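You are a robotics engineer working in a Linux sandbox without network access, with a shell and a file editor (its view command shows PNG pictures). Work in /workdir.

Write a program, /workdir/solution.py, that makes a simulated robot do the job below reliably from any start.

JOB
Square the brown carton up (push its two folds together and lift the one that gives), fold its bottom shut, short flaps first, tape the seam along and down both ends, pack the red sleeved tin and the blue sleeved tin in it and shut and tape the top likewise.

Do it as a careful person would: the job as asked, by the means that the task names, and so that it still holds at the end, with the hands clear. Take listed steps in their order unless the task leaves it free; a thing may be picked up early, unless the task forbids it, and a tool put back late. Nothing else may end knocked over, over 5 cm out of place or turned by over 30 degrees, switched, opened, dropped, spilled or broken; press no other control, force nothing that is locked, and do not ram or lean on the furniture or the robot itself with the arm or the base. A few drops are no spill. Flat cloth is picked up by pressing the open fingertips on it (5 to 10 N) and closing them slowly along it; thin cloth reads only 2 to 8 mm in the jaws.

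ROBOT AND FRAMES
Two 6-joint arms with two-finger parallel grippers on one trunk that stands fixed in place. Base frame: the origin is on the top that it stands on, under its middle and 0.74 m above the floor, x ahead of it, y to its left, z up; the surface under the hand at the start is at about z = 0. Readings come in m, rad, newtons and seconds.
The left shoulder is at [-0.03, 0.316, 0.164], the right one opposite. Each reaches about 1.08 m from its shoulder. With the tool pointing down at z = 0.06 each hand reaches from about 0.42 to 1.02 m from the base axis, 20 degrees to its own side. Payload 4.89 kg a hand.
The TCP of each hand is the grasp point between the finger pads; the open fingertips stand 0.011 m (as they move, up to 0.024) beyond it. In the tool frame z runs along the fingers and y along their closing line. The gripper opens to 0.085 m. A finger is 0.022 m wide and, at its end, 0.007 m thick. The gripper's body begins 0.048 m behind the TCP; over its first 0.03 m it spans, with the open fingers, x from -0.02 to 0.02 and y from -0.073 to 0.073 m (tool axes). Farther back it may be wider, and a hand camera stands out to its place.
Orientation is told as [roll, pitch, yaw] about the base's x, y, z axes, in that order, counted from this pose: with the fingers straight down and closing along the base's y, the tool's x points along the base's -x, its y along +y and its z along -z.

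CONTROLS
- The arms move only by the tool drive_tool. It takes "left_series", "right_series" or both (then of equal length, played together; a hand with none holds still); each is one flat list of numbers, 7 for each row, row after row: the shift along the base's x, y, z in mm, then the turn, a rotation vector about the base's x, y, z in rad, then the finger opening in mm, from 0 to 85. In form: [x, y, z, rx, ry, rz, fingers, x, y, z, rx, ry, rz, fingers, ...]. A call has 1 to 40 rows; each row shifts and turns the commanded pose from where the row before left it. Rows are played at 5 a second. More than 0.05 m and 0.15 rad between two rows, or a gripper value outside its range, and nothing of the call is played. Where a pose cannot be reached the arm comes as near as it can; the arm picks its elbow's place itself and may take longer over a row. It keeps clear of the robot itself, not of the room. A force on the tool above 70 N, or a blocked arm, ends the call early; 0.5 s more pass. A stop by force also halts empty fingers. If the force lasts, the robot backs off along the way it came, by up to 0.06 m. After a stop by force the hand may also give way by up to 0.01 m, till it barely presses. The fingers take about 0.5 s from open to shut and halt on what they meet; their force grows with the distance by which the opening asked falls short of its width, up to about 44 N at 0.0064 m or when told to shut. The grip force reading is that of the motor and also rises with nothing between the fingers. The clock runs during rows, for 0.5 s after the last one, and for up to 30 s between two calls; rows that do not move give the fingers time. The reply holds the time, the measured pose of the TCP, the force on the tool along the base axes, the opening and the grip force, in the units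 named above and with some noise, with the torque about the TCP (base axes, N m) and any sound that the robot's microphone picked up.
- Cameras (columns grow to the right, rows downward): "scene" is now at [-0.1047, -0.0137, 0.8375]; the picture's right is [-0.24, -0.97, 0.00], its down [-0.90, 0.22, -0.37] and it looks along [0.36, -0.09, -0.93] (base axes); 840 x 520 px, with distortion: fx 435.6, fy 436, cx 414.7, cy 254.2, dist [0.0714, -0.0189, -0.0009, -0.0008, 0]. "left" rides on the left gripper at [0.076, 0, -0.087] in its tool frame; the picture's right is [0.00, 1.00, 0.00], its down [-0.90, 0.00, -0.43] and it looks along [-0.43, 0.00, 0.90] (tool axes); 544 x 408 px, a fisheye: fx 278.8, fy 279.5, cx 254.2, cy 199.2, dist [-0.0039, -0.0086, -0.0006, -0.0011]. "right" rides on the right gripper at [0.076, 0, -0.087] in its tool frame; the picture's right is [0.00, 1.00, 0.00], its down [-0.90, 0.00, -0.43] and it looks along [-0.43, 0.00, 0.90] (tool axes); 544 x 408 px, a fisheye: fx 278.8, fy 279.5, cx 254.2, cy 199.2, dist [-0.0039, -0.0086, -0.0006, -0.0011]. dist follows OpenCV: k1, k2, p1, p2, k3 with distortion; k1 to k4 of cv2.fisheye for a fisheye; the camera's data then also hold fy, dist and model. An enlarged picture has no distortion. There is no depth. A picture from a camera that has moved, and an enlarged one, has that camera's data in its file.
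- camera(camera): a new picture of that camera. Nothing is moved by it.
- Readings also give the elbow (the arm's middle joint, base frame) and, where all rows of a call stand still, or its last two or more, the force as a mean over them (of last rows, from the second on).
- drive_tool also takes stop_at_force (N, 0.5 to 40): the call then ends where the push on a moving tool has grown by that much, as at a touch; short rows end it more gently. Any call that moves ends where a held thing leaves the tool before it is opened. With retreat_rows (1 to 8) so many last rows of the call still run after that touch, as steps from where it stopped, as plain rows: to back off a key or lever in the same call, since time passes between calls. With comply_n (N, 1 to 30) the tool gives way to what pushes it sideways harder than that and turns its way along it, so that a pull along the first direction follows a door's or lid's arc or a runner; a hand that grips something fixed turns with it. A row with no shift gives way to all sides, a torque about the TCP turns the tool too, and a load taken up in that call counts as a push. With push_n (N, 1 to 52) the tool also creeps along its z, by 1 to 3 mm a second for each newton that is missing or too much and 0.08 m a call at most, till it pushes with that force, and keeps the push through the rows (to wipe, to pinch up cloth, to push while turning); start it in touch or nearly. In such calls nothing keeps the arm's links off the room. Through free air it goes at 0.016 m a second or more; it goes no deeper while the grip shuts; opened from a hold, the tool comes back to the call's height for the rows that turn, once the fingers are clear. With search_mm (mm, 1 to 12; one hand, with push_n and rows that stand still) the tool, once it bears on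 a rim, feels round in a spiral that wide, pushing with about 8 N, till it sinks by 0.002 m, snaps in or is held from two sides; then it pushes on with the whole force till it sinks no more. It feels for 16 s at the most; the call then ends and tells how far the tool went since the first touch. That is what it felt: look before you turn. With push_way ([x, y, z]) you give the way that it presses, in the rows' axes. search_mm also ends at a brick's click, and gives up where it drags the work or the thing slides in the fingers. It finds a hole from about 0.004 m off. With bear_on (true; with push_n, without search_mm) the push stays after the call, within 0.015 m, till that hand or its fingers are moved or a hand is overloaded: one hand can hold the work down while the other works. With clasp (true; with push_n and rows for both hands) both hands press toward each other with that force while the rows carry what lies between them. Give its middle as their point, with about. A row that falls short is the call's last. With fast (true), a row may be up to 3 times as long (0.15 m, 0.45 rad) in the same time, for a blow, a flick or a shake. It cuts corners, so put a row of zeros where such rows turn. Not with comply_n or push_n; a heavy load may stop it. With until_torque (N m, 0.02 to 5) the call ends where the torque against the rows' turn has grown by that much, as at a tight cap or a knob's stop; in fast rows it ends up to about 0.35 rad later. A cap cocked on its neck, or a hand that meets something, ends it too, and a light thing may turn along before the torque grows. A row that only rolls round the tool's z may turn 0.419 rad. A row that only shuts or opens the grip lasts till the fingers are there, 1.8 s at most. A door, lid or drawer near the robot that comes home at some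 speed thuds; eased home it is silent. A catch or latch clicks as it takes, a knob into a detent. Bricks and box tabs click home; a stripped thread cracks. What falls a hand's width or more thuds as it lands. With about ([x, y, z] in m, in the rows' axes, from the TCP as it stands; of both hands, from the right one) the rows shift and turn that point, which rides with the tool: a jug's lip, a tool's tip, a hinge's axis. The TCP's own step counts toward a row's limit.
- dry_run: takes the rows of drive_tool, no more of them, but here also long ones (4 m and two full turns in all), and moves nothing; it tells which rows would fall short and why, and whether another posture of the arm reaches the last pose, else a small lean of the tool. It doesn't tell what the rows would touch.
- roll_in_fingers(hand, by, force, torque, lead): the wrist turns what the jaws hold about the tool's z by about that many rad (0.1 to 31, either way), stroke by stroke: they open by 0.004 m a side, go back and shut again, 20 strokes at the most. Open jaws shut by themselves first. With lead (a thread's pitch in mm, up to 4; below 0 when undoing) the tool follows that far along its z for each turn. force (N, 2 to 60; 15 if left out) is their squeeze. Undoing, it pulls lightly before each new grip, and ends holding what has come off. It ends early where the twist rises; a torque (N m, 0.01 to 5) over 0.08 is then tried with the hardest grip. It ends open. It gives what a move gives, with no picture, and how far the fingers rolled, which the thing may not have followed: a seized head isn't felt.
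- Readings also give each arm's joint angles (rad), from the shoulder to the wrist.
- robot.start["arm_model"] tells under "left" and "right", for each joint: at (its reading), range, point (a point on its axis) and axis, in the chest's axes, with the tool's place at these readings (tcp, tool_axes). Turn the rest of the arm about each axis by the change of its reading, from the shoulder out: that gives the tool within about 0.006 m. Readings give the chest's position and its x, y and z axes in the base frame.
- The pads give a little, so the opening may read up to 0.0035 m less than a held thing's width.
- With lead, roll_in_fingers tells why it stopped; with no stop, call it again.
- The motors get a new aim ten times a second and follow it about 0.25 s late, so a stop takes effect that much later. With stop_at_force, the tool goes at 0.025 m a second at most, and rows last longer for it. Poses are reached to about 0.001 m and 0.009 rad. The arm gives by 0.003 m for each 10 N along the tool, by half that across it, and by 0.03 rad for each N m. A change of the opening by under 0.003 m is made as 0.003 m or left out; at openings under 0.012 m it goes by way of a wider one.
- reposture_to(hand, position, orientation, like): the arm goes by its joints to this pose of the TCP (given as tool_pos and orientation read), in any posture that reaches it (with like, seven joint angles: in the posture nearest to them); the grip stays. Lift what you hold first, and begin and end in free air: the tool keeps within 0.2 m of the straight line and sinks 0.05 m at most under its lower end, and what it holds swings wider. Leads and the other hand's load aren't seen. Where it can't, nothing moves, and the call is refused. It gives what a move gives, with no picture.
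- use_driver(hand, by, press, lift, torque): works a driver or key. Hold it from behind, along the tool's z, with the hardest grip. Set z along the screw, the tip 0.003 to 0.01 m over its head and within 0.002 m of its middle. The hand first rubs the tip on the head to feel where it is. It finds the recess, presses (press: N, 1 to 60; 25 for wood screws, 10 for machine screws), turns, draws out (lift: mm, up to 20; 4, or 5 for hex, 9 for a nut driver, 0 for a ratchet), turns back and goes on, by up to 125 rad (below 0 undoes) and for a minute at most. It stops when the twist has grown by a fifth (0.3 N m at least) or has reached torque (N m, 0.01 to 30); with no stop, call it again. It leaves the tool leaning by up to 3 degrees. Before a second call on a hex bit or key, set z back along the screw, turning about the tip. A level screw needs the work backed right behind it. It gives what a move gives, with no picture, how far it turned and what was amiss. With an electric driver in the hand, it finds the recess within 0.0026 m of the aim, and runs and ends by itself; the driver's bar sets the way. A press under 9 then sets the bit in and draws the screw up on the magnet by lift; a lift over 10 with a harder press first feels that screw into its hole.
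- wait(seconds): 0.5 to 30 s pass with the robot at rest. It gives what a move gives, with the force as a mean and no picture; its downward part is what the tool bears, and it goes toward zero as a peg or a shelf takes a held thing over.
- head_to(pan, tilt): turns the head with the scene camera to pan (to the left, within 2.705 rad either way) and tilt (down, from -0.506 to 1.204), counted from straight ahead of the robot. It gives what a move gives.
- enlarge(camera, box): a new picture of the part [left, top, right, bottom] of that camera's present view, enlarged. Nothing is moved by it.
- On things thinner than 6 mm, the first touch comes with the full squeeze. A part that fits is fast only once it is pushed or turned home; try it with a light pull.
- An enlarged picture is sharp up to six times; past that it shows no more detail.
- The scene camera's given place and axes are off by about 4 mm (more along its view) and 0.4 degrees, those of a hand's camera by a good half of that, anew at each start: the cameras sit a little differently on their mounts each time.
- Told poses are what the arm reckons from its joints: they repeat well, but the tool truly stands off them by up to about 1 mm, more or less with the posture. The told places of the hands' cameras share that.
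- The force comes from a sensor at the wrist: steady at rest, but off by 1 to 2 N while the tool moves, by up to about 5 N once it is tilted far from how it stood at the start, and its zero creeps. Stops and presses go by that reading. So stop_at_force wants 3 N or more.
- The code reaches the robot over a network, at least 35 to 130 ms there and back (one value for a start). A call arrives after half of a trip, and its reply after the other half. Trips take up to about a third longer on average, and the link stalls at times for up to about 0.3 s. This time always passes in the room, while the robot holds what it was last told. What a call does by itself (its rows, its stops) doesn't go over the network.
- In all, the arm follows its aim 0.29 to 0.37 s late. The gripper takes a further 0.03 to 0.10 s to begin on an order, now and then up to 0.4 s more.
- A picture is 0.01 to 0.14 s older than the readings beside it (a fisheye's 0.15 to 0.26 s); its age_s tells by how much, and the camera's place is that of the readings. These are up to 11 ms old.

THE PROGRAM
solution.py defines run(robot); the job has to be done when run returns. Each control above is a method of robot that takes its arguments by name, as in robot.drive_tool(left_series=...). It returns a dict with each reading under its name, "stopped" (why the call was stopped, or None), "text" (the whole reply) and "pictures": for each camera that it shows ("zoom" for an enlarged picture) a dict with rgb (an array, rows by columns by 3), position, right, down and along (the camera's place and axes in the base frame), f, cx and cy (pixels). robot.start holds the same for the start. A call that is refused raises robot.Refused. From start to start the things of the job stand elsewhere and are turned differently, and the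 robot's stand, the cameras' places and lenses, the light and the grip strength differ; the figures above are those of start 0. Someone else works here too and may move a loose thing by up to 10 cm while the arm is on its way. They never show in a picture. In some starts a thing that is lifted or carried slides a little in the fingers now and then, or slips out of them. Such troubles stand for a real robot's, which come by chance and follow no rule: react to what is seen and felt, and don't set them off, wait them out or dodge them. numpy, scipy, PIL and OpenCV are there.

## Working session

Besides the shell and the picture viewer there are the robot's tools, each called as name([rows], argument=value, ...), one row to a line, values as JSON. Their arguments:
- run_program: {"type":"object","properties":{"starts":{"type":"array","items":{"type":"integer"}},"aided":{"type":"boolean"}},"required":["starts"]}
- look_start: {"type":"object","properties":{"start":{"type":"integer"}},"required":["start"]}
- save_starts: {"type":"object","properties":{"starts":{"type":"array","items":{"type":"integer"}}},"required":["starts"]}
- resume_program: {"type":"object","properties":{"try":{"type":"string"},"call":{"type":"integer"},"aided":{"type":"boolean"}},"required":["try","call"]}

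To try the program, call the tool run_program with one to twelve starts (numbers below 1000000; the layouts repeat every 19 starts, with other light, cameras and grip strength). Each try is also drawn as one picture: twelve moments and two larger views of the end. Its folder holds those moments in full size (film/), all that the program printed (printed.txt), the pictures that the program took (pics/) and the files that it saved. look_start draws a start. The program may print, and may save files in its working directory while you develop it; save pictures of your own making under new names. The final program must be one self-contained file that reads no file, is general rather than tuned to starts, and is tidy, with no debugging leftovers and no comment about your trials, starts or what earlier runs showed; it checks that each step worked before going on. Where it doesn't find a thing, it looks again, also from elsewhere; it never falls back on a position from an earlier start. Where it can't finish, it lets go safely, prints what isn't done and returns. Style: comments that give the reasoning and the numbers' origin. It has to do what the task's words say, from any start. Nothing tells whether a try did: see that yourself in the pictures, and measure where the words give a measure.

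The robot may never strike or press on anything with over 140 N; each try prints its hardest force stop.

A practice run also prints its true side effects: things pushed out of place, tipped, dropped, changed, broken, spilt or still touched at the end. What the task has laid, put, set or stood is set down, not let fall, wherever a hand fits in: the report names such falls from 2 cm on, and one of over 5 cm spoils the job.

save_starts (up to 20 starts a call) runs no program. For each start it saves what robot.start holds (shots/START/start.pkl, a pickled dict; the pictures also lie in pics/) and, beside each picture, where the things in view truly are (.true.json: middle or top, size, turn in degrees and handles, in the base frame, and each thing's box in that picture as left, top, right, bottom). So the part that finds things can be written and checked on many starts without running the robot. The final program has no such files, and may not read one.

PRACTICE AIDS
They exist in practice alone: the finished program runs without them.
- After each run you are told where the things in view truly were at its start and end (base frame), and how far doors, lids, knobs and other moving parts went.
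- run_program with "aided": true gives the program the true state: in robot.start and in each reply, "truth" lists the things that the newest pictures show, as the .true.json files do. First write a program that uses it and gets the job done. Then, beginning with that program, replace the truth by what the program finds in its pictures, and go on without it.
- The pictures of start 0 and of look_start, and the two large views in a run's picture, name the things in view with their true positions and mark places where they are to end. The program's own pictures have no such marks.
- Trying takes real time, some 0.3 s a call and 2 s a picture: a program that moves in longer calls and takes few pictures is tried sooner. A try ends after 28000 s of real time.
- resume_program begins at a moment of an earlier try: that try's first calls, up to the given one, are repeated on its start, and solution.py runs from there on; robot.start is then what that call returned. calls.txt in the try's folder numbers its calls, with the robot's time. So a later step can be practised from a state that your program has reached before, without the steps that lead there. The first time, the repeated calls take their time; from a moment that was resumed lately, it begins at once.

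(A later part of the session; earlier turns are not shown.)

View /workdir/v/a.png

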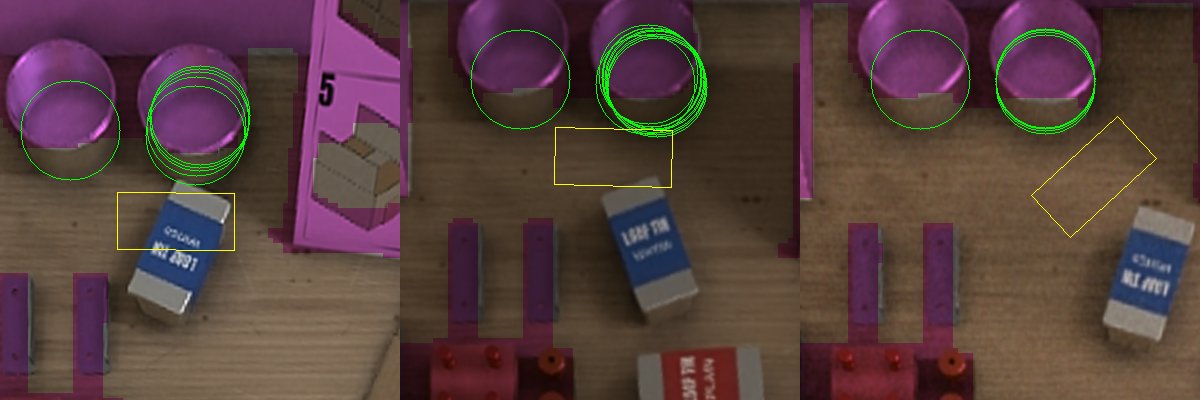

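```bash
cd /workdir; cat dev/surv.py | head -40; cat > /tmp/e.py <<'E'
exec(open('/tmp/ed1.py').read())
f='d_see.py'
cut(f,'def strange_cells(picture, places):','    strange = cv2.morphologyEx(strange.astype(np.uint8), cv2.MORPH_OPEN','''def covered(picture, points, blocks):
    """Which of the points lie behind one of the blocks in a picture, or within 14 mm of that."""
    mask = np.zeros(picture.image.shape[:2], np.uint8)
    for frame, half in blocks:
        hull = cv2.convexHull(picture.project(apply(frame, np.array(list(product((1, -1), repeat=3))) * (half + [0.014, 0.014, 0]))))
        cv2.fillConvexPoly(mask, np.rint(hull).astype(np.int32), 1)
    return cv2.remap(mask, picture.project(points), None, cv2.INTER_NEAREST) > 0


def strange_cells(picture, places, leaflets):
    """The map cells that show anything but bare table and the loose things at these places, and those seen at all."""
    colours, seen = picture.sample(MAP_POINTS, 0.002)
    wood, loose = table_colour(colours, seen), [block for name, place in places.items() for block in blocks_of(name, place)]
    # Shadows change the wood's lightness softly and its hue hardly; things differ in hue or have sharp edges.
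    sharp = cv2.morphologyEx((colours @ LIGHT).astype(np.float32), cv2.MORPH_GRADIENT, np.ones((3, 3)))
    strange = (np.abs((colours - wood) @ BLUE) > 0.25) | ((colours - wood) @ RED > 0.25) | (sharp > 0.4)
    # The gun's handle, which is off the table, casts a sharp and reddish one, though.
    shaded = np.min([block_distance(MAP_POINTS, *block) for block in blocks_of("gun", places["gun"])], 0) < 0.06
    # A bare tin mirrors the table in its sides, so it is known only by its bright top.
    tops = MAP_POINTS + 2 * TIN[2] * Z
    top_colours, top_seen = picture.sample(tops, 0.002)
    metal = ((top_colours - wood) @ BLUE > 0.25) & ((top_colours - wood) @ LIGHT > 0.25) & (top_seen > 0.95)
    metal &= ~covered(picture, tops, loose + [leaflet_block(place) for place in leaflets])
    return strange & (seen > 0.95) & ~shaded & ~covered(picture, MAP_POINTS, loose) | metal & ~shaded, seen > 0.95


def clutter_map(pictures, places, leaflets):
    """Each map cell's distance from anything but bare table and the loose things."""
    strange, seen = np.any([strange_cells(picture, places, leaflets) for picture in pictures], 0)
''')
sub(f,'clutter_map(pictures, places)\n','clutter_map(pictures, places, leaflets)\n')
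sub(f,'''def find_box(picture, shapes, clutter):
    """The best of the shapes that the box may have, and its score. Unless one shows plainly in place, 12 cm around are searched."""
    near = best_fit(picture, shapes, (0.018, 7))
    far = near if near[1] > BOX_PLAIN else best_fit(picture, shapes, (0.12, 35), clutter)
''','''def find_box(picture, shapes, clutter, plain=1):
    """The best of the shapes that the box may have, and its score. Unless one scores `plain` in place, 12 cm around are searched."""
    near = best_fit(picture, shapes, (0.018, 7))
    far = near if near[1] > plain else best_fit(picture, shapes, (0.12, 35), clutter)
''')
sub(f,'''BOX_FOUND, BOX_PLAIN = 0.5, 0.64    # the box's scores about 0.7, and up to 0.57 where only some edges are met''',
 '''BOX_FOUND, BOX_PLAIN = 0.5, 0.62    # the box's scores about 0.7, and mostly under 0.6 where only some edges are met''')
sub(f,'''        self.doubted = {}        # the last place at which a hand's camera missed a thing
''','''        self.doubted = {}        # the place at which a thing was missed at the last check
''')
cut(f,'    def loose_thing(self, name, places, arm):','    def grip_on_gun','''    def check(self, name, place, is_gone):
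        """Stop if a look past or from a hand misses a thing; but not twice running at a place that a clear view has confirmed."""
        before = self.doubted.pop(name, None)
        if (before is None or apart(before, place)[0] > 0.012) and is_gone():
            self.doubted[name] = place
            raise Trouble(f"the {name} is not where it was")

    def loose_thing(self, name, places, arm):
        """Where a thing is that a hand is lined up on; someone may have moved it meanwhile."""
        place, score = find_again(self.hand_picture(arm), name, places)
        self.check(name, places[name], lambda: score < FAINT)
        return places[name] if score < FAINT or is_near(place, places[name], 0.007, 3.5) else place   # that is this camera's own error

''')
f='e_job.py'
cut(f,'    def check_in_place(self):','    def let_go(self):','''    def notice_move(self):
        """Look past the arms whether the carton has been moved. If so, note where it seems to be."""
        picture = self.eyes.glance()
        if self.box:
            box, score = find_box(picture, [self.box, *self.shapes], self.cell.clutter, BOX_PLAIN)
            if score > BOX_FOUND + 0.05 and not is_near(box.frame, self.box.frame, 0.016, 7):
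                self.set_box(box, self.box, *self.shapes)
                return True
        else:
            place, score = find_again(picture, "carton", self.places)
            if score > FOUND and not is_near(place, self.places["carton"], 0.012, 4):
                self.set_place("carton", place)
                return True

    def check_in_place(self):
        """Someone may have moved the carton while the arms were on their way."""
        self.eyes.check("carton", self.box.frame if self.box else self.places["carton"], self.notice_move)

''')
sub(f,'''        with suppress(Trouble):
            self.check_in_place()
''','''        self.notice_move()
''')
E
python /tmp/e.py; sed -i 's/def find_box(picture,shapes,c):/def find_box(picture,shapes,*c):/; s/r=_fb(picture,shapes,c)/r=_fb(picture,shapes,*c)/' dev/spy.py; sed -i "s/S.Job.check_in_place=check;/S.Job.check_in_place=check; S.Job.notice_move=lambda j: None;/" dev/kmock.py; cat /tmp/ed1.py
```

```text
# run the real survey offline on saved pictures -> /workdir/dev/surv/K.pkl
import sys; sys.path.insert(0,'/workdir/dev')
from see import *
import os,kmock
os.makedirs('/workdir/dev/surv',exist_ok=True)
def survey(r):
    k=int(r.split('start')[-1])%19; rob=kmock.Rob(k); rob.step=''; D=xlib.loadpic(sorted(glob.glob(r+'/pics/00[56]_scene.png'))[0])
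    rob.head_to=lambda **kw: None; rob.camera=lambda camera: {'pictures':{'scene':D}}
    job=S.Job(rob); job.survey(); return k,job
if __name__=='__main__':
  for r in sorted(glob.glob('/workdir/runs/035*'))+sorted(glob.glob('/workdir/runs/038*')):
    if int(r.split('start')[-1])%19==2 or (sys.argv[1:] and str(int(r.split('start')[-1])%19) not in sys.argv[1:]): continue
    t0=time.time(); k,job=survey(r); th=lay.layout(k)[2]; o=''
    for n,tn,d in(('red tin','red sleeved tin',90),('blue tin','blue sleeved tin',90),('carton','brown carton',0),('gun','red tape gun',0)):
        e=S.table_place(job.places[n])-np.array(th[tn])-[0,0,d]; o+=' | %s (%.1f %.1f %.1f)'%(n,e[0]*1000,e[1]*1000,S.wrapped(e[2],180 if d else 360))
    print(k,'%.1fs'%(time.time()-t0),o,len(job.cell.blocks['bench']),flush=True)
    pickle.dump((job.places,job.cell.blocks['bench'],job.cell.clutter),open('/workdir/dev/surv/%d.pkl'%k,'wb'))
import re
def sub(f,a,b,n=1):
    p='/workdir/src/'+f; s=open(p).read()
    assert s.count(a)>=1,(f,a[:70]); assert n==0 or s.count(a)==n,(f,s.count(a),a[:70])
    open(p,'w').write(s.replace(a,b))
def cut(f,a,b,new):
    """replace from the start of a up to (not including) b"""
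    p='/workdir/src/'+f; s=open(p).read(); assert s.count(a)==1,(f,s.count(a),a[:60]); i=s.index(a); j=s.index(b,i+1) if b else len(s)
    open(p,'w').write(s[:i]+new+s[j:])
```

```bash
cd /workdir; cat > /tmp/q3.py <<'E'
import sys; sys.path.insert(0,'/workdir/dev')
from see import *
import surv
ims=[]
for r in sorted(glob.glob('runs/071*')+glob.glob('runs/073*')):
    n=int(r.split('start')[1]); 
    if len(glob.glob(r+'/pics/00[56]_scene.png'))<1: continue
    try: k,j=surv.survey(r)
    except Exception as e: print(n,repr(e)); continue
    old=job_at(r[5:],1).cell.clutter; m=j.cell.clutter; D=xlib.loadpic(sorted(glob.glob(r+'/pics/00[56]_scene.png'))[0])
    p=j.eyes.scene_picture(D); dy=lay.layout(k)[0]
    g=np.stack(np.meshgrid(np.arange(0.68,0.1,-0.002),np.arange(dy+0.3,dy-0.45,-0.002),indexing='ij'),-1); g=np.insert(g,2,0,-1)
    im=cv2.remap(D['rgb'],p.project(g),None,cv2.INTER_CUBIC); im=np.clip(im*(120/im.mean()),0,255).astype('u1'); a,b=S.map_value(m,g)==0,S.map_value(old,g)==0
    im[a&b,1]//=2; im[a&~b,0]=0
    cv2.putText(im,str(n),(5,280),0,0.7,(255,255,0),2); ims.append(im)
    pickle.dump((j.places,j.cell.blocks['bench'],m),open('/tmp/surv%d.pkl'%k,'wb'))
sheet(ims,6,250)
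E
OMP_NUM_THREADS=1 python /tmp/q3.py
```

```text
(no output)
```

View /workdir/v/a.png

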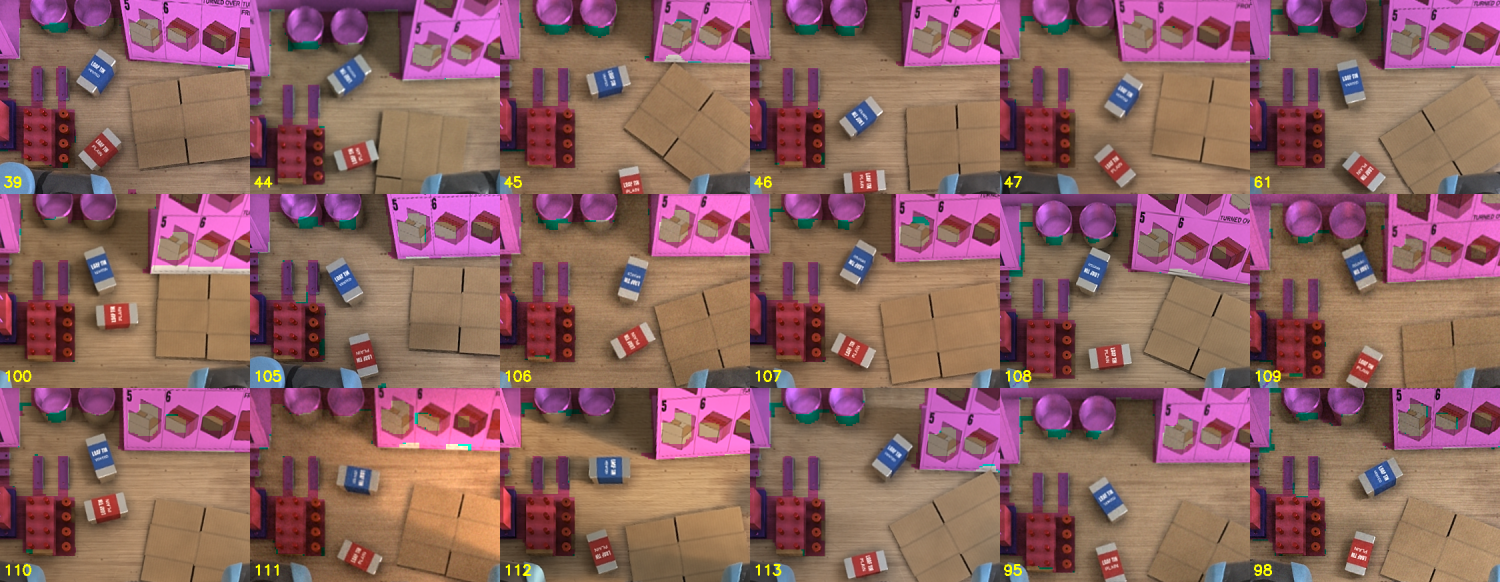

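```bash
cd /workdir; cat > /tmp/e.py <<'E'
exec(open('/tmp/ed1.py').read())
f='d_see.py'
cut(f,'    # A bare tin mirrors the table','    return strange & (seen > 0.95)','''    # A bare tin mirrors the table in its sides, so anything grey and over 5 cm wide is taken for the top of one.
    tops = MAP_POINTS + 2 * TIN[2] * Z
    top_colours, top_seen = picture.sample(tops, 0.004)
    grey = ((top_colours - wood) @ BLUE > 0.2) & (top_seen > 0.95) & ~covered(picture, tops, loose + list(map(leaflet_block, leaflets)))
    metal = cv2.morphologyEx(grey.astype(np.uint8), cv2.MORPH_OPEN, cv2.getStructuringElement(cv2.MORPH_ELLIPSE, (11, 11))) > 0
''')
sub(f,'| metal & ~shaded, seen','| metal, seen')
E
python /tmp/e.py; OMP_NUM_THREADS=1 python /tmp/q3.py
```

```text
(no output)
```

View /workdir/v/a.png

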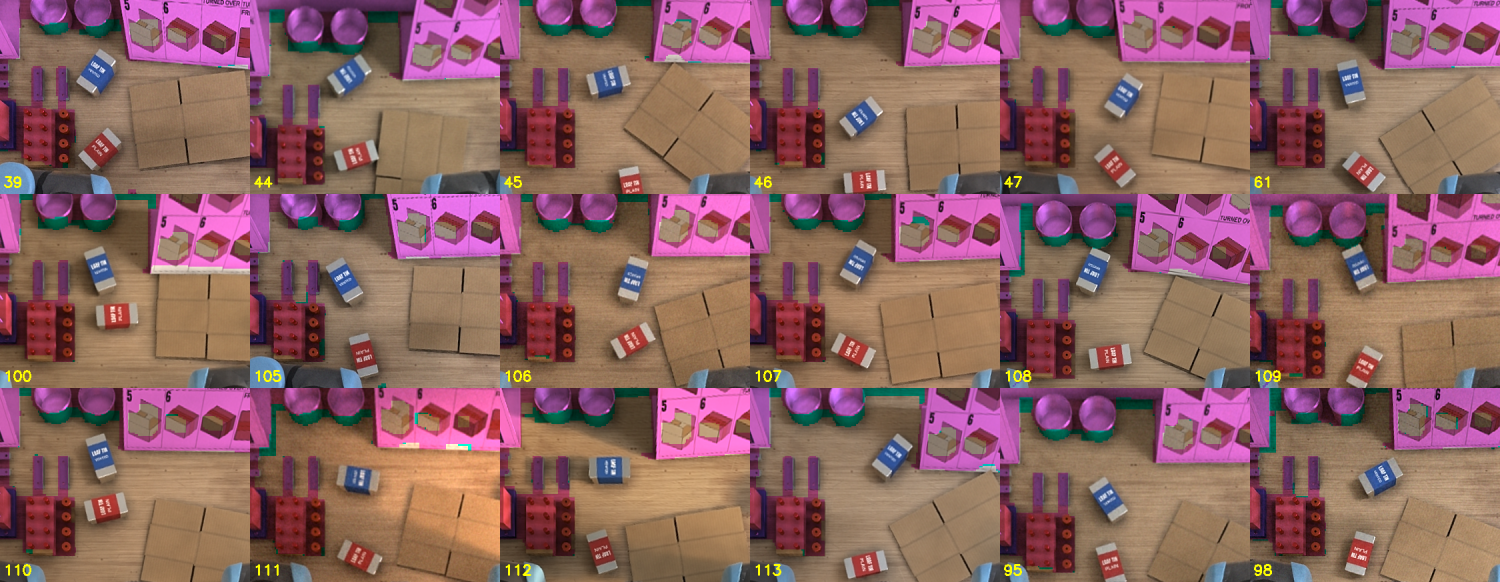

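```bash
cd /workdir; for k in 0 1 3 4 5 6 7 8 9 10 11 12 13 14 15 16 17 18; do cp /tmp/surv$k.pkl dev/surv/$k.pkl; done
W=260 dev/kall.sh > /tmp/k.txt 2>&1; cut -c1-260 /tmp/k.txt | sed -e 's/ W\[.*[0-9]s / /'
```

```text
0  OK sim 874 cpu 61 n21   ['gunway0']  
1  OK sim 873 cpu 18 n22     
3  OK sim 870 cpu 39 n20   ['gunway24', 'gunway32']  
4  OK sim 884 cpu 74 n21   ['gunway0']  
5  OK sim 923 cpu 75 n22   ['gunway0']  
6  OK sim 965 cpu 121 n23   ['gunway0'] {'e the carton': 5, 'e the bottom': 4, 'tape the top': 5} [('tape the bottom', ['tape', 'travel'], (-0.003, 'w2-Oupper', 'l
7  OK sim 880 cpu 33 n21   ['gunway16']  
8  OK sim 883 cpu 70 n21   ['gunway0']  
9  OK sim 839 cpu 38 n20   ['gunway24']  
10  OK sim 840 cpu 26 n20   ['gunway16', 'gunway24']  
11  OK sim 878 cpu 29 n21   ['gunway16']  
12  OK sim 869 cpu 32 n20   ['gunway32', 'gunway40']  
13  OK sim 936 cpu 82 n23   ['gunway0']  
14  OK sim 944 cpu 93 n23   ['gunway0']  
15  OK sim 866 cpu 36 n20   ['gunway24']  
16  OK sim 857 cpu 29 n20   ['gunway16']  
17  OK sim 865 cpu 29 n20   ['gunway24']  
18  FAIL plan: Trouble('no room to tape the box') [('choose_sites', 1446), ('taping_site', 970), ('best', 895)] sim 7 cpu 21 n0     
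```

```bash
cd /workdir; cat > /tmp/q4.py <<'E'
import sys; sys.path.insert(0,'/workdir/dev')
from see import *
j=job_at('073_start113',1); old=j.cell.clutter; pl,bench,new=pickle.load(open('/tmp/surv18.pkl','rb'))
print([mm(b[0]) for b in bench],[mm(b[0]) for b in j.cell.blocks['bench']],mm(pl['gun']),mm(j.places['gun']))
d=(new==0)&(old>0); im=np.zeros(new.shape+(3,),'u1'); im[old==0]=(120,120,120); im[d]=(255,0,0); cv2.imwrite('v/a.png',cv2.resize(im[::-1,::-1,::-1],None,fx=2,fy=2,interpolation=0))
i0=S.Trouble.__init__; from collections import Counter; C=Counter()
def init(s,*a): i0(s,*a); C[a[0]]+=1
S.Trouble.__init__=init
for m in old,new:
    j.cell.clutter=m; C.clear()
    with j.plan.supposing(without=["carton",*S.TINS]):
        try: site,mv=j.plan.taping_site(j.places['gun']); print(mm(site),[round(x.room*1000) for x in mv],mm(mv[-1].way))
        except S.Trouble as e: print(e)
    print(C)
E
OMP_NUM_THREADS=1 python /tmp/q4.py
```

```text
['(770 0 0.0)', '(505 -320 -2.3)', '(576 549 0.4)'] ['(770 0 0.0)', '(505 -320 -2.2)', '(576 548 0.4)'] (249 -547 1.2) (249 -546 1.1)
(290 -4 45.0) [37, 23, 44, 24, 24, 30, 30, 44, 18, 22, 23, 26, 24, 24, 30, 30, 39, 18, 12, 12, 14] (180 -200 150.0)
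Counter()
no room to tape the box
Counter({'no spot to pass the gun from hand to hand': 25, 'no room to tape the box': 1})
```

View /workdir/v/a.png

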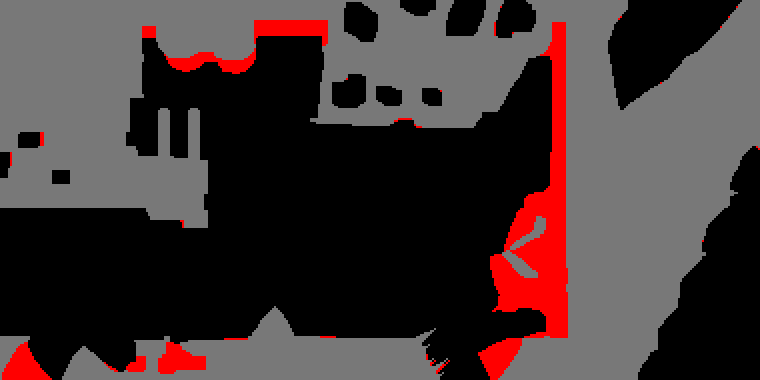

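```bash
cd /workdir; ls runs/073_start113/pics | head -12 | tr '\n' ' '; sed -n 1,14p runs/073_start113/log.txt | cut -c1-120
```

```text
000_left.json 000_left.png 000_right.json 000_right.png 000_scene.json 000_scene.png 006_scene.json 006_scene.png 007_scene.json 007_scene.png 011_left.json 011_left.png STEP 0 survey real 0
1 survey:1968/survey:1223 t=2 |l p[558,56,420] F[-0.4,-0.3,0.0] M[0.02,-0.03,-0.03] w85.1 |r p[472,-448,420] F[-0.1,0.0,
2 clear_view:1148/fold_back:610 t=5 |l p[290,385,502] F[4.4,-2.2,-1.7] M[0.33,0.36,0.42] w85.1
3 clear_view:1148/fold_back:610 t=7 |r p[291,-385,503] F[-0.3,-0.1,0.8] M[0.12,0.05,0.05] w85.1
5 survey:1226/calibrate:1167 t=8 camera scene
6 look:1162/glance:1158 t=8 camera scene
  find gun (249 -546 1.1) 0.57 true -
  find red tin (139 51 102.9) 0.55 true (142 51 -77.0)
  find blue tin (451 -26 141.6) 0.53 true (454 -25 -39.0)
  find carton (200 -159 -61.9) 0.52 true (204 -159 -62.0)
STEP 1 plan real 18
  sites W (290 -4 45.0) T (282 -40 25.0) 1 S (235 -40 -76.0) (244 -79 -76.0) gun (180 -200 150.0)
STEP 2 square the carton real 91
  rooms [30]
```

```bash
cd /workdir && grep -n "def strange_cells" -A75 src/d_see.py && grep -n "def covered" -A25 src/d_see.py && cat /tmp/q3.py && cat /tmp/q4.py
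```

```text
361:def strange_cells(picture, places, leaflets):
362-    """The map cells that show anything but bare table and the loose things at these places, and those seen at all."""
363-    colours, seen = picture.sample(MAP_POINTS, 0.002)
364-    wood, loose = table_colour(colours, seen), [block for name, place in places.items() for block in blocks_of(name, place)]
365-    # Shadows change the wood's lightness softly and its hue hardly; things differ in hue or have sharp edges.
366-    sharp = cv2.morphologyEx((colours @ LIGHT).astype(np.float32), cv2.MORPH_GRADIENT, np.ones((3, 3)))
367-    strange = (np.abs((colours - wood) @ BLUE) > 0.25) | ((colours - wood) @ RED > 0.25) | (sharp > 0.4)
368-    # The gun's handle, which is off the table, casts a sharp and reddish one, though.
369-    shaded = np.min([block_distance(MAP_POINTS, *block) for block in blocks_of("gun", places["gun"])], 0) < 0.06
370-    # A bare tin mirrors the table in its sides, so anything grey and over 5 cm wide is taken for the top of one.
371-    tops = MAP_POINTS + 2 * TIN[2] * Z
372-    top_colours, top_seen = picture.sample(tops, 0.004)
373-    grey = ((top_colours - wood) @ BLUE > 0.2) & (top_seen > 0.95) & ~covered(picture, tops, loose + list(map(leaflet_block, leaflets)))
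374-    metal = cv2.morphologyEx(grey.astype(np.uint8), cv2.MORPH_OPEN, cv2.getStructuringElement(cv2.MORPH_ELLIPSE, (11, 11))) > 0
375-    return strange & (seen > 0.95) & ~shaded & ~covered(picture, MAP_POINTS, loose) | metal, seen > 0.95
376-
377-
378-def clutter_map(pictures, places, leaflets):
379-    """Each map cell's distance from anything but bare table and the loose things."""
380-    strange, seen = np.any([strange_cells(picture, places, leaflets) for picture in pictures], 0)
381-    strange = cv2.morphologyEx(strange.astype(np.uint8), cv2.MORPH_OPEN, np.ones((2, 2)))
382-    _, labels, stats, _ = cv2.connectedComponentsWithStats(strange)
383-    strange = (stats[:, cv2.CC_STAT_AREA] > 12)[labels] & (labels > 0)   # smaller specks are knots in the wood
384-    strange = cv2.morphologyEx(strange.astype(np.uint8), cv2.MORPH_CLOSE, np.ones((7, 7))) > 0   # wooden parts look like table
385-    nearest = distance_transform_edt(~seen, return_distances=False, return_indices=True)
386-    return distance_transform_edt(~strange[tuple(nearest)]) * MAP_STEP   # what is hidden is taken to be like its surroundings
387-
388-
389-POST_BALLS = np.array([[*a + (b - a) * share, radius] for a, b, radius in zip(POST_FROM, POST_TO, POST_RADII)
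390-                       for share in sweep(0, 0.6, 0.03)])   # its top is out of the scene camera's view
391-# The caps' outlines from the head, with the arms folded back, measured at a height of 0.22 m.
392-CAPS, CAP_RADII = np.array([[0.0574, 0.4147, 0.22], [0.0574, -0.4167, 0.22]]), np.array([0.059, 0.0535, 0])
393-# A loose thing's outline scores about 0.55 on it, and below 0.42 elsewhere. FAINT will do where it is expected.
394-FAINT, FOUND, SURE, PLAIN = UNSEEN + 0.04, 0.42, 0.46, 0.52
395-BOX_FOUND, BOX_PLAIN = 0.5, 0.62    # the box's scores about 0.7, and mostly under 0.6 where only some edges are met
396-HEAD_PANS, HEAD_TILT = (-0.15, -0.7, 0.4), 1.2   # the first looks at the table between the arms
397-
398-
399-class Eyes:
400-    """Takes pictures and finds the things in them."""
401-
402-    def __init__(self, cell):
403-        self.cell, self.robot = cell, cell.robot
404-        self.mount = np.eye(4)   # the scene camera's true pose in its told one
405-        self.pan = self.overview = None
406-        self.doubted = {}        # the place at which a thing was missed at the last check
407-
408-    def clear_view(self, pan=HEAD_PANS[0]):
409-        self.cell.fold_back(*self.cell.arms)
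410-        if pan != self.pan:
411-            self.robot.head_to(pan=pan, tilt=HEAD_TILT)
412-            self.pan = pan
413-
414-    def scene_picture(self, data):
415-        return Picture(data, np.vstack([POST_BALLS, *[arm.balls() + [0, 0, 0, 0.012] for arm in self.cell.arms]]), self.mount)
416-
417-    def glance(self):
418-        """A picture past the arms, wherever they are."""
419-        return self.scene_picture(self.robot.camera(camera="scene")["pictures"]["scene"])
420-
421-    def look(self, pan=HEAD_PANS[0]):
422-        self.clear_view(pan)
423-        return self.glance()
424-
425-    def calibrate(self):
426-        """Correct the scene camera by the blue caps on the arms' bases; untold, it is off by 1 cm on the table."""
427-        self.clear_view()
428-        picture = self.overview = Picture(self.robot.camera(camera="scene")["pictures"]["scene"], NO_LOAD)
429-        points, outward = circle(0 * Z, 1, 16)
430-        outline = Outline((any_step, (points * CAP_RADII, outward)))
431-        caps = [outline.refine(picture, pose(cap), 0.004, (0.024, 0)) for cap in CAPS]
432-        if min(score for _, score in caps) > FOUND:
433-            true, shown = ((np.array(points) - picture.position) @ picture.rotation for points in (CAPS, [cap[:3, 3] for cap, _ in caps]))
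434-            # The least turn and shift, weighed by their told spreads, that bring both caps within half a millimetre.
435-            error = least_squares(lambda error: [*np.cross(unit(Rotation.from_rotvec(error[:3]).apply(shown)), true - error[3:]).ravel() / 0.0005,
436-                                                 *error / [0.007, 0.007, 0.007, 0.004, 0.004, 0.008]], np.zeros(6)).x
352:def covered(picture, points, blocks):
353-    """Which of the points lie behind one of the blocks in a picture, or within 14 mm of that."""
354-    mask = np.zeros(picture.image.shape[:2], np.uint8)
355-    for frame, half in blocks:
356-        hull = cv2.convexHull(picture.project(apply(frame, np.array(list(product((1, -1), repeat=3))) * (half + [0.014, 0.014, 0]))))
357-        cv2.fillConvexPoly(mask, np.rint(hull).astype(np.int32), 1)
358-    return cv2.remap(mask, picture.project(points), None, cv2.INTER_NEAREST) > 0
359-
360-
361-def strange_cells(picture, places, leaflets):
362-    """The map cells that show anything but bare table and the loose things at these places, and those seen at all."""
363-    colours, seen = picture.sample(MAP_POINTS, 0.002)
364-    wood, loose = table_colour(colours, seen), [block for name, place in places.items() for block in blocks_of(name, place)]
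365-    # Shadows change the wood's lightness softly and its hue hardly; things differ in hue or have sharp edges.
366-    sharp = cv2.morphologyEx((colours @ LIGHT).astype(np.float32), cv2.MORPH_GRADIENT, np.ones((3, 3)))
367-    strange = (np.abs((colours - wood) @ BLUE) > 0.25) | ((colours - wood) @ RED > 0.25) | (sharp > 0.4)
368-    # The gun's handle, which is off the table, casts a sharp and reddish one, though.
369-    shaded = np.min([block_distance(MAP_POINTS, *block) for block in blocks_of("gun", places["gun"])], 0) < 0.06
370-    # A bare tin mirrors the table in its sides, so anything grey and over 5 cm wide is taken for the top of one.
371-    tops = MAP_POINTS + 2 * TIN[2] * Z
372-    top_colours, top_seen = picture.sample(tops, 0.004)
373-    grey = ((top_colours - wood) @ BLUE > 0.2) & (top_seen > 0.95) & ~covered(picture, tops, loose + list(map(leaflet_block, leaflets)))
374-    metal = cv2.morphologyEx(grey.astype(np.uint8), cv2.MORPH_OPEN, cv2.getStructuringElement(cv2.MORPH_ELLIPSE, (11, 11))) > 0
375-    return strange & (seen > 0.95) & ~shaded & ~covered(picture, MAP_POINTS, loose) | metal, seen > 0.95
376-
377-
import sys; sys.path.insert(0,'/workdir/dev')
from see import *
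import surv
ims=[]
for r in sorted(glob.glob('runs/071*')+glob.glob('runs/073*')):
    n=int(r.split('start')[1]); 
    if len(glob.glob(r+'/pics/00[56]_scene.png'))<1: continue
    try: k,j=surv.survey(r)
    except Exception as e: print(n,repr(e)); continue
    old=job_at(r[5:],1).cell.clutter; m=j.cell.clutter; D=xlib.loadpic(sorted(glob.glob(r+'/pics/00[56]_scene.png'))[0])
    p=j.eyes.scene_picture(D); dy=lay.layout(k)[0]
    g=np.stack(np.meshgrid(np.arange(0.68,0.1,-0.002),np.arange(dy+0.3,dy-0.45,-0.002),indexing='ij'),-1); g=np.insert(g,2,0,-1)
    im=cv2.remap(D['rgb'],p.project(g),None,cv2.INTER_CUBIC); im=np.clip(im*(120/im.mean()),0,255).astype('u1'); a,b=S.map_value(m,g)==0,S.map_value(old,g)==0
    im[a&b,1]//=2; im[a&~b,0]=0
    cv2.putText(im,str(n),(5,280),0,0.7,(255,255,0),2); ims.append(im)
    pickle.dump((j.places,j.cell.blocks['bench'],m),open('/tmp/surv%d.pkl'%k,'wb'))
sheet(ims,6,250)
import sys; sys.path.insert(0,'/workdir/dev')
from see import *
j=job_at('073_start113',1); old=j.cell.clutter; pl,bench,new=pickle.load(open('/tmp/surv18.pkl','rb'))
print([mm(b[0]) for b in bench],[mm(b[0]) for b in j.cell.blocks['bench']],mm(pl['gun']),mm(j.places['gun']))
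d=(new==0)&(old>0); im=np.zeros(new.shape+(3,),'u1'); im[old==0]=(120,120,120); im[d]=(255,0,0); cv2.imwrite('v/a.png',cv2.resize(im[::-1,::-1,::-1],None,fx=2,fy=2,interpolation=0))
i0=S.Trouble.__init__; from collections import Counter; C=Counter()
def init(s,*a): i0(s,*a); C[a[0]]+=1
S.Trouble.__init__=init
for m in old,new:
    j.cell.clutter=m; C.clear()
    with j.plan.supposing(without=["carton",*S.TINS]):
        try: site,mv=j.plan.taping_site(j.places['gun']); print(mm(site),[round(x.room*1000) for x in mv],mm(mv[-1].way))
        except S.Trouble as e: print(e)
    print(C)
```

```bash
cd /workdir && export OMP_NUM_THREADS=1 && python - <<'E'
exec(open('/tmp/ed1.py').read())
sub('d_see.py',"""    # A bare tin mirrors the table in its sides, so anything grey and over 5 cm wide is taken for the top of one.
""","""    # A bare tin mirrors the table in its sides, so at the back of the bench, where the camera sees much of the
    # sides, anything grey and over 5 cm wide is taken for the top of one.
""")
sub('d_see.py',"""    return strange & (seen > 0.95) & ~shaded & ~covered(picture, MAP_POINTS, loose) | metal, seen > 0.95
""","""    strange &= (seen > 0.95) & ~covered(picture, MAP_POINTS, loose)
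    return (strange | metal & (MAP_POINTS[..., 0] > 0.42)) & ~shaded, seen > 0.95
""")
E
python dev/build.py dev && python /tmp/q3.py && for k in $(seq 0 18); do [ -f /tmp/surv$k.pkl ] && cp /tmp/surv$k.pkl dev/surv/$k.pkl; done; ls dev/surv; cat dev/kall.sh
```

```text
0.pkl
1.pkl
10.pkl
11.pkl
12.pkl
13.pkl
14.pkl
15.pkl
16.pkl
17.pkl
18.pkl
3.pkl
4.pkl
5.pkl
6.pkl
7.pkl
8.pkl
9.pkl
#!/bin/bash
cd /workdir; L=${@:-0 1 3 4 5 6 7 8 9 10 11 12 13 14 15 16 17 18}
echo $L | tr ' ' '\n' | OMP_NUM_THREADS=1 xargs -P2 -n1 python dev/kmock.py 2>&1 | sort -n | sed 's/np.float64//g' | cut -c1-${W:-400}
```

View /workdir/v/a.png

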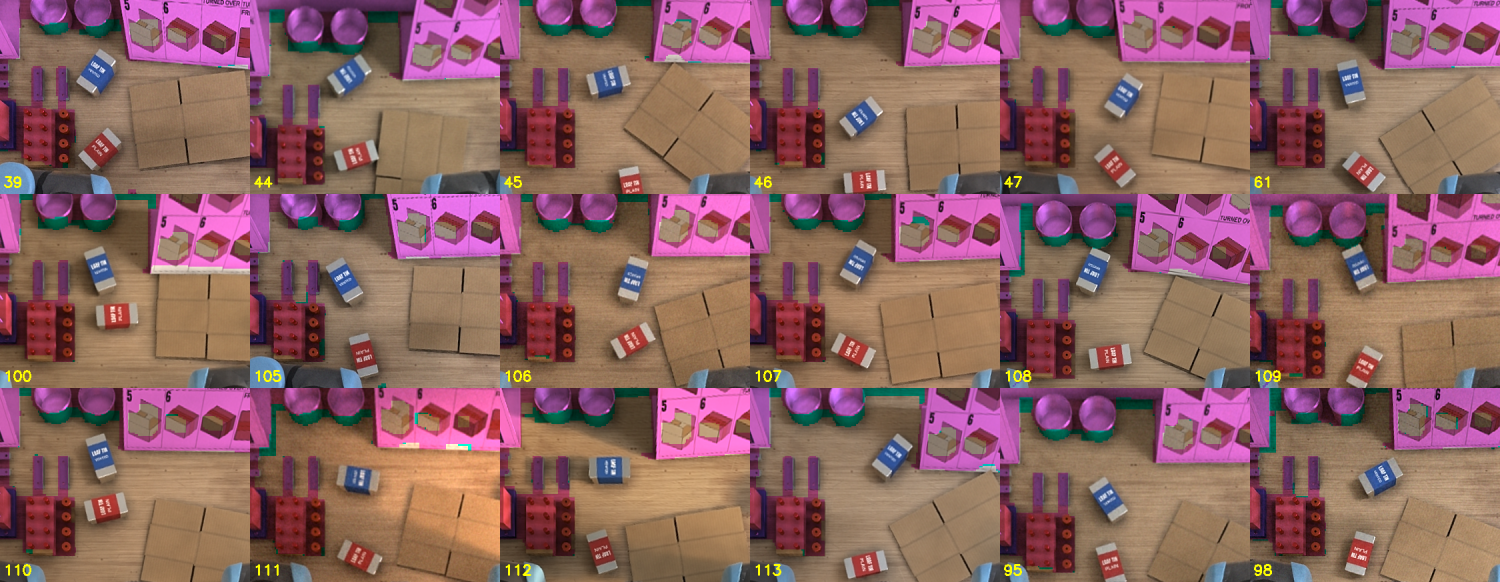

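```bash
cd /workdir && export OMP_NUM_THREADS=1 && dev/kall.sh 18 5 && python dev/build.py dev && cp -r src /tmp/src_074
```

```text
5  OK sim 923 cpu 78 n22   W[0.36,-0.07,55.0] S[0.28,-0.08,-83.0,-0.08] T[0.33,-0.08,25.0]+1 gun[0.18,-0.2,135.0,True] 29s ['gunway0']  
18  OK sim 967 cpu 87 n24   W[0.29,-0.0,45.0] S[0.23,-0.04,-76.0,-0.08] T[0.28,-0.04,25.0]+1 gun[0.18,-0.2,150.0,False] 16s ['gunway0']  
```

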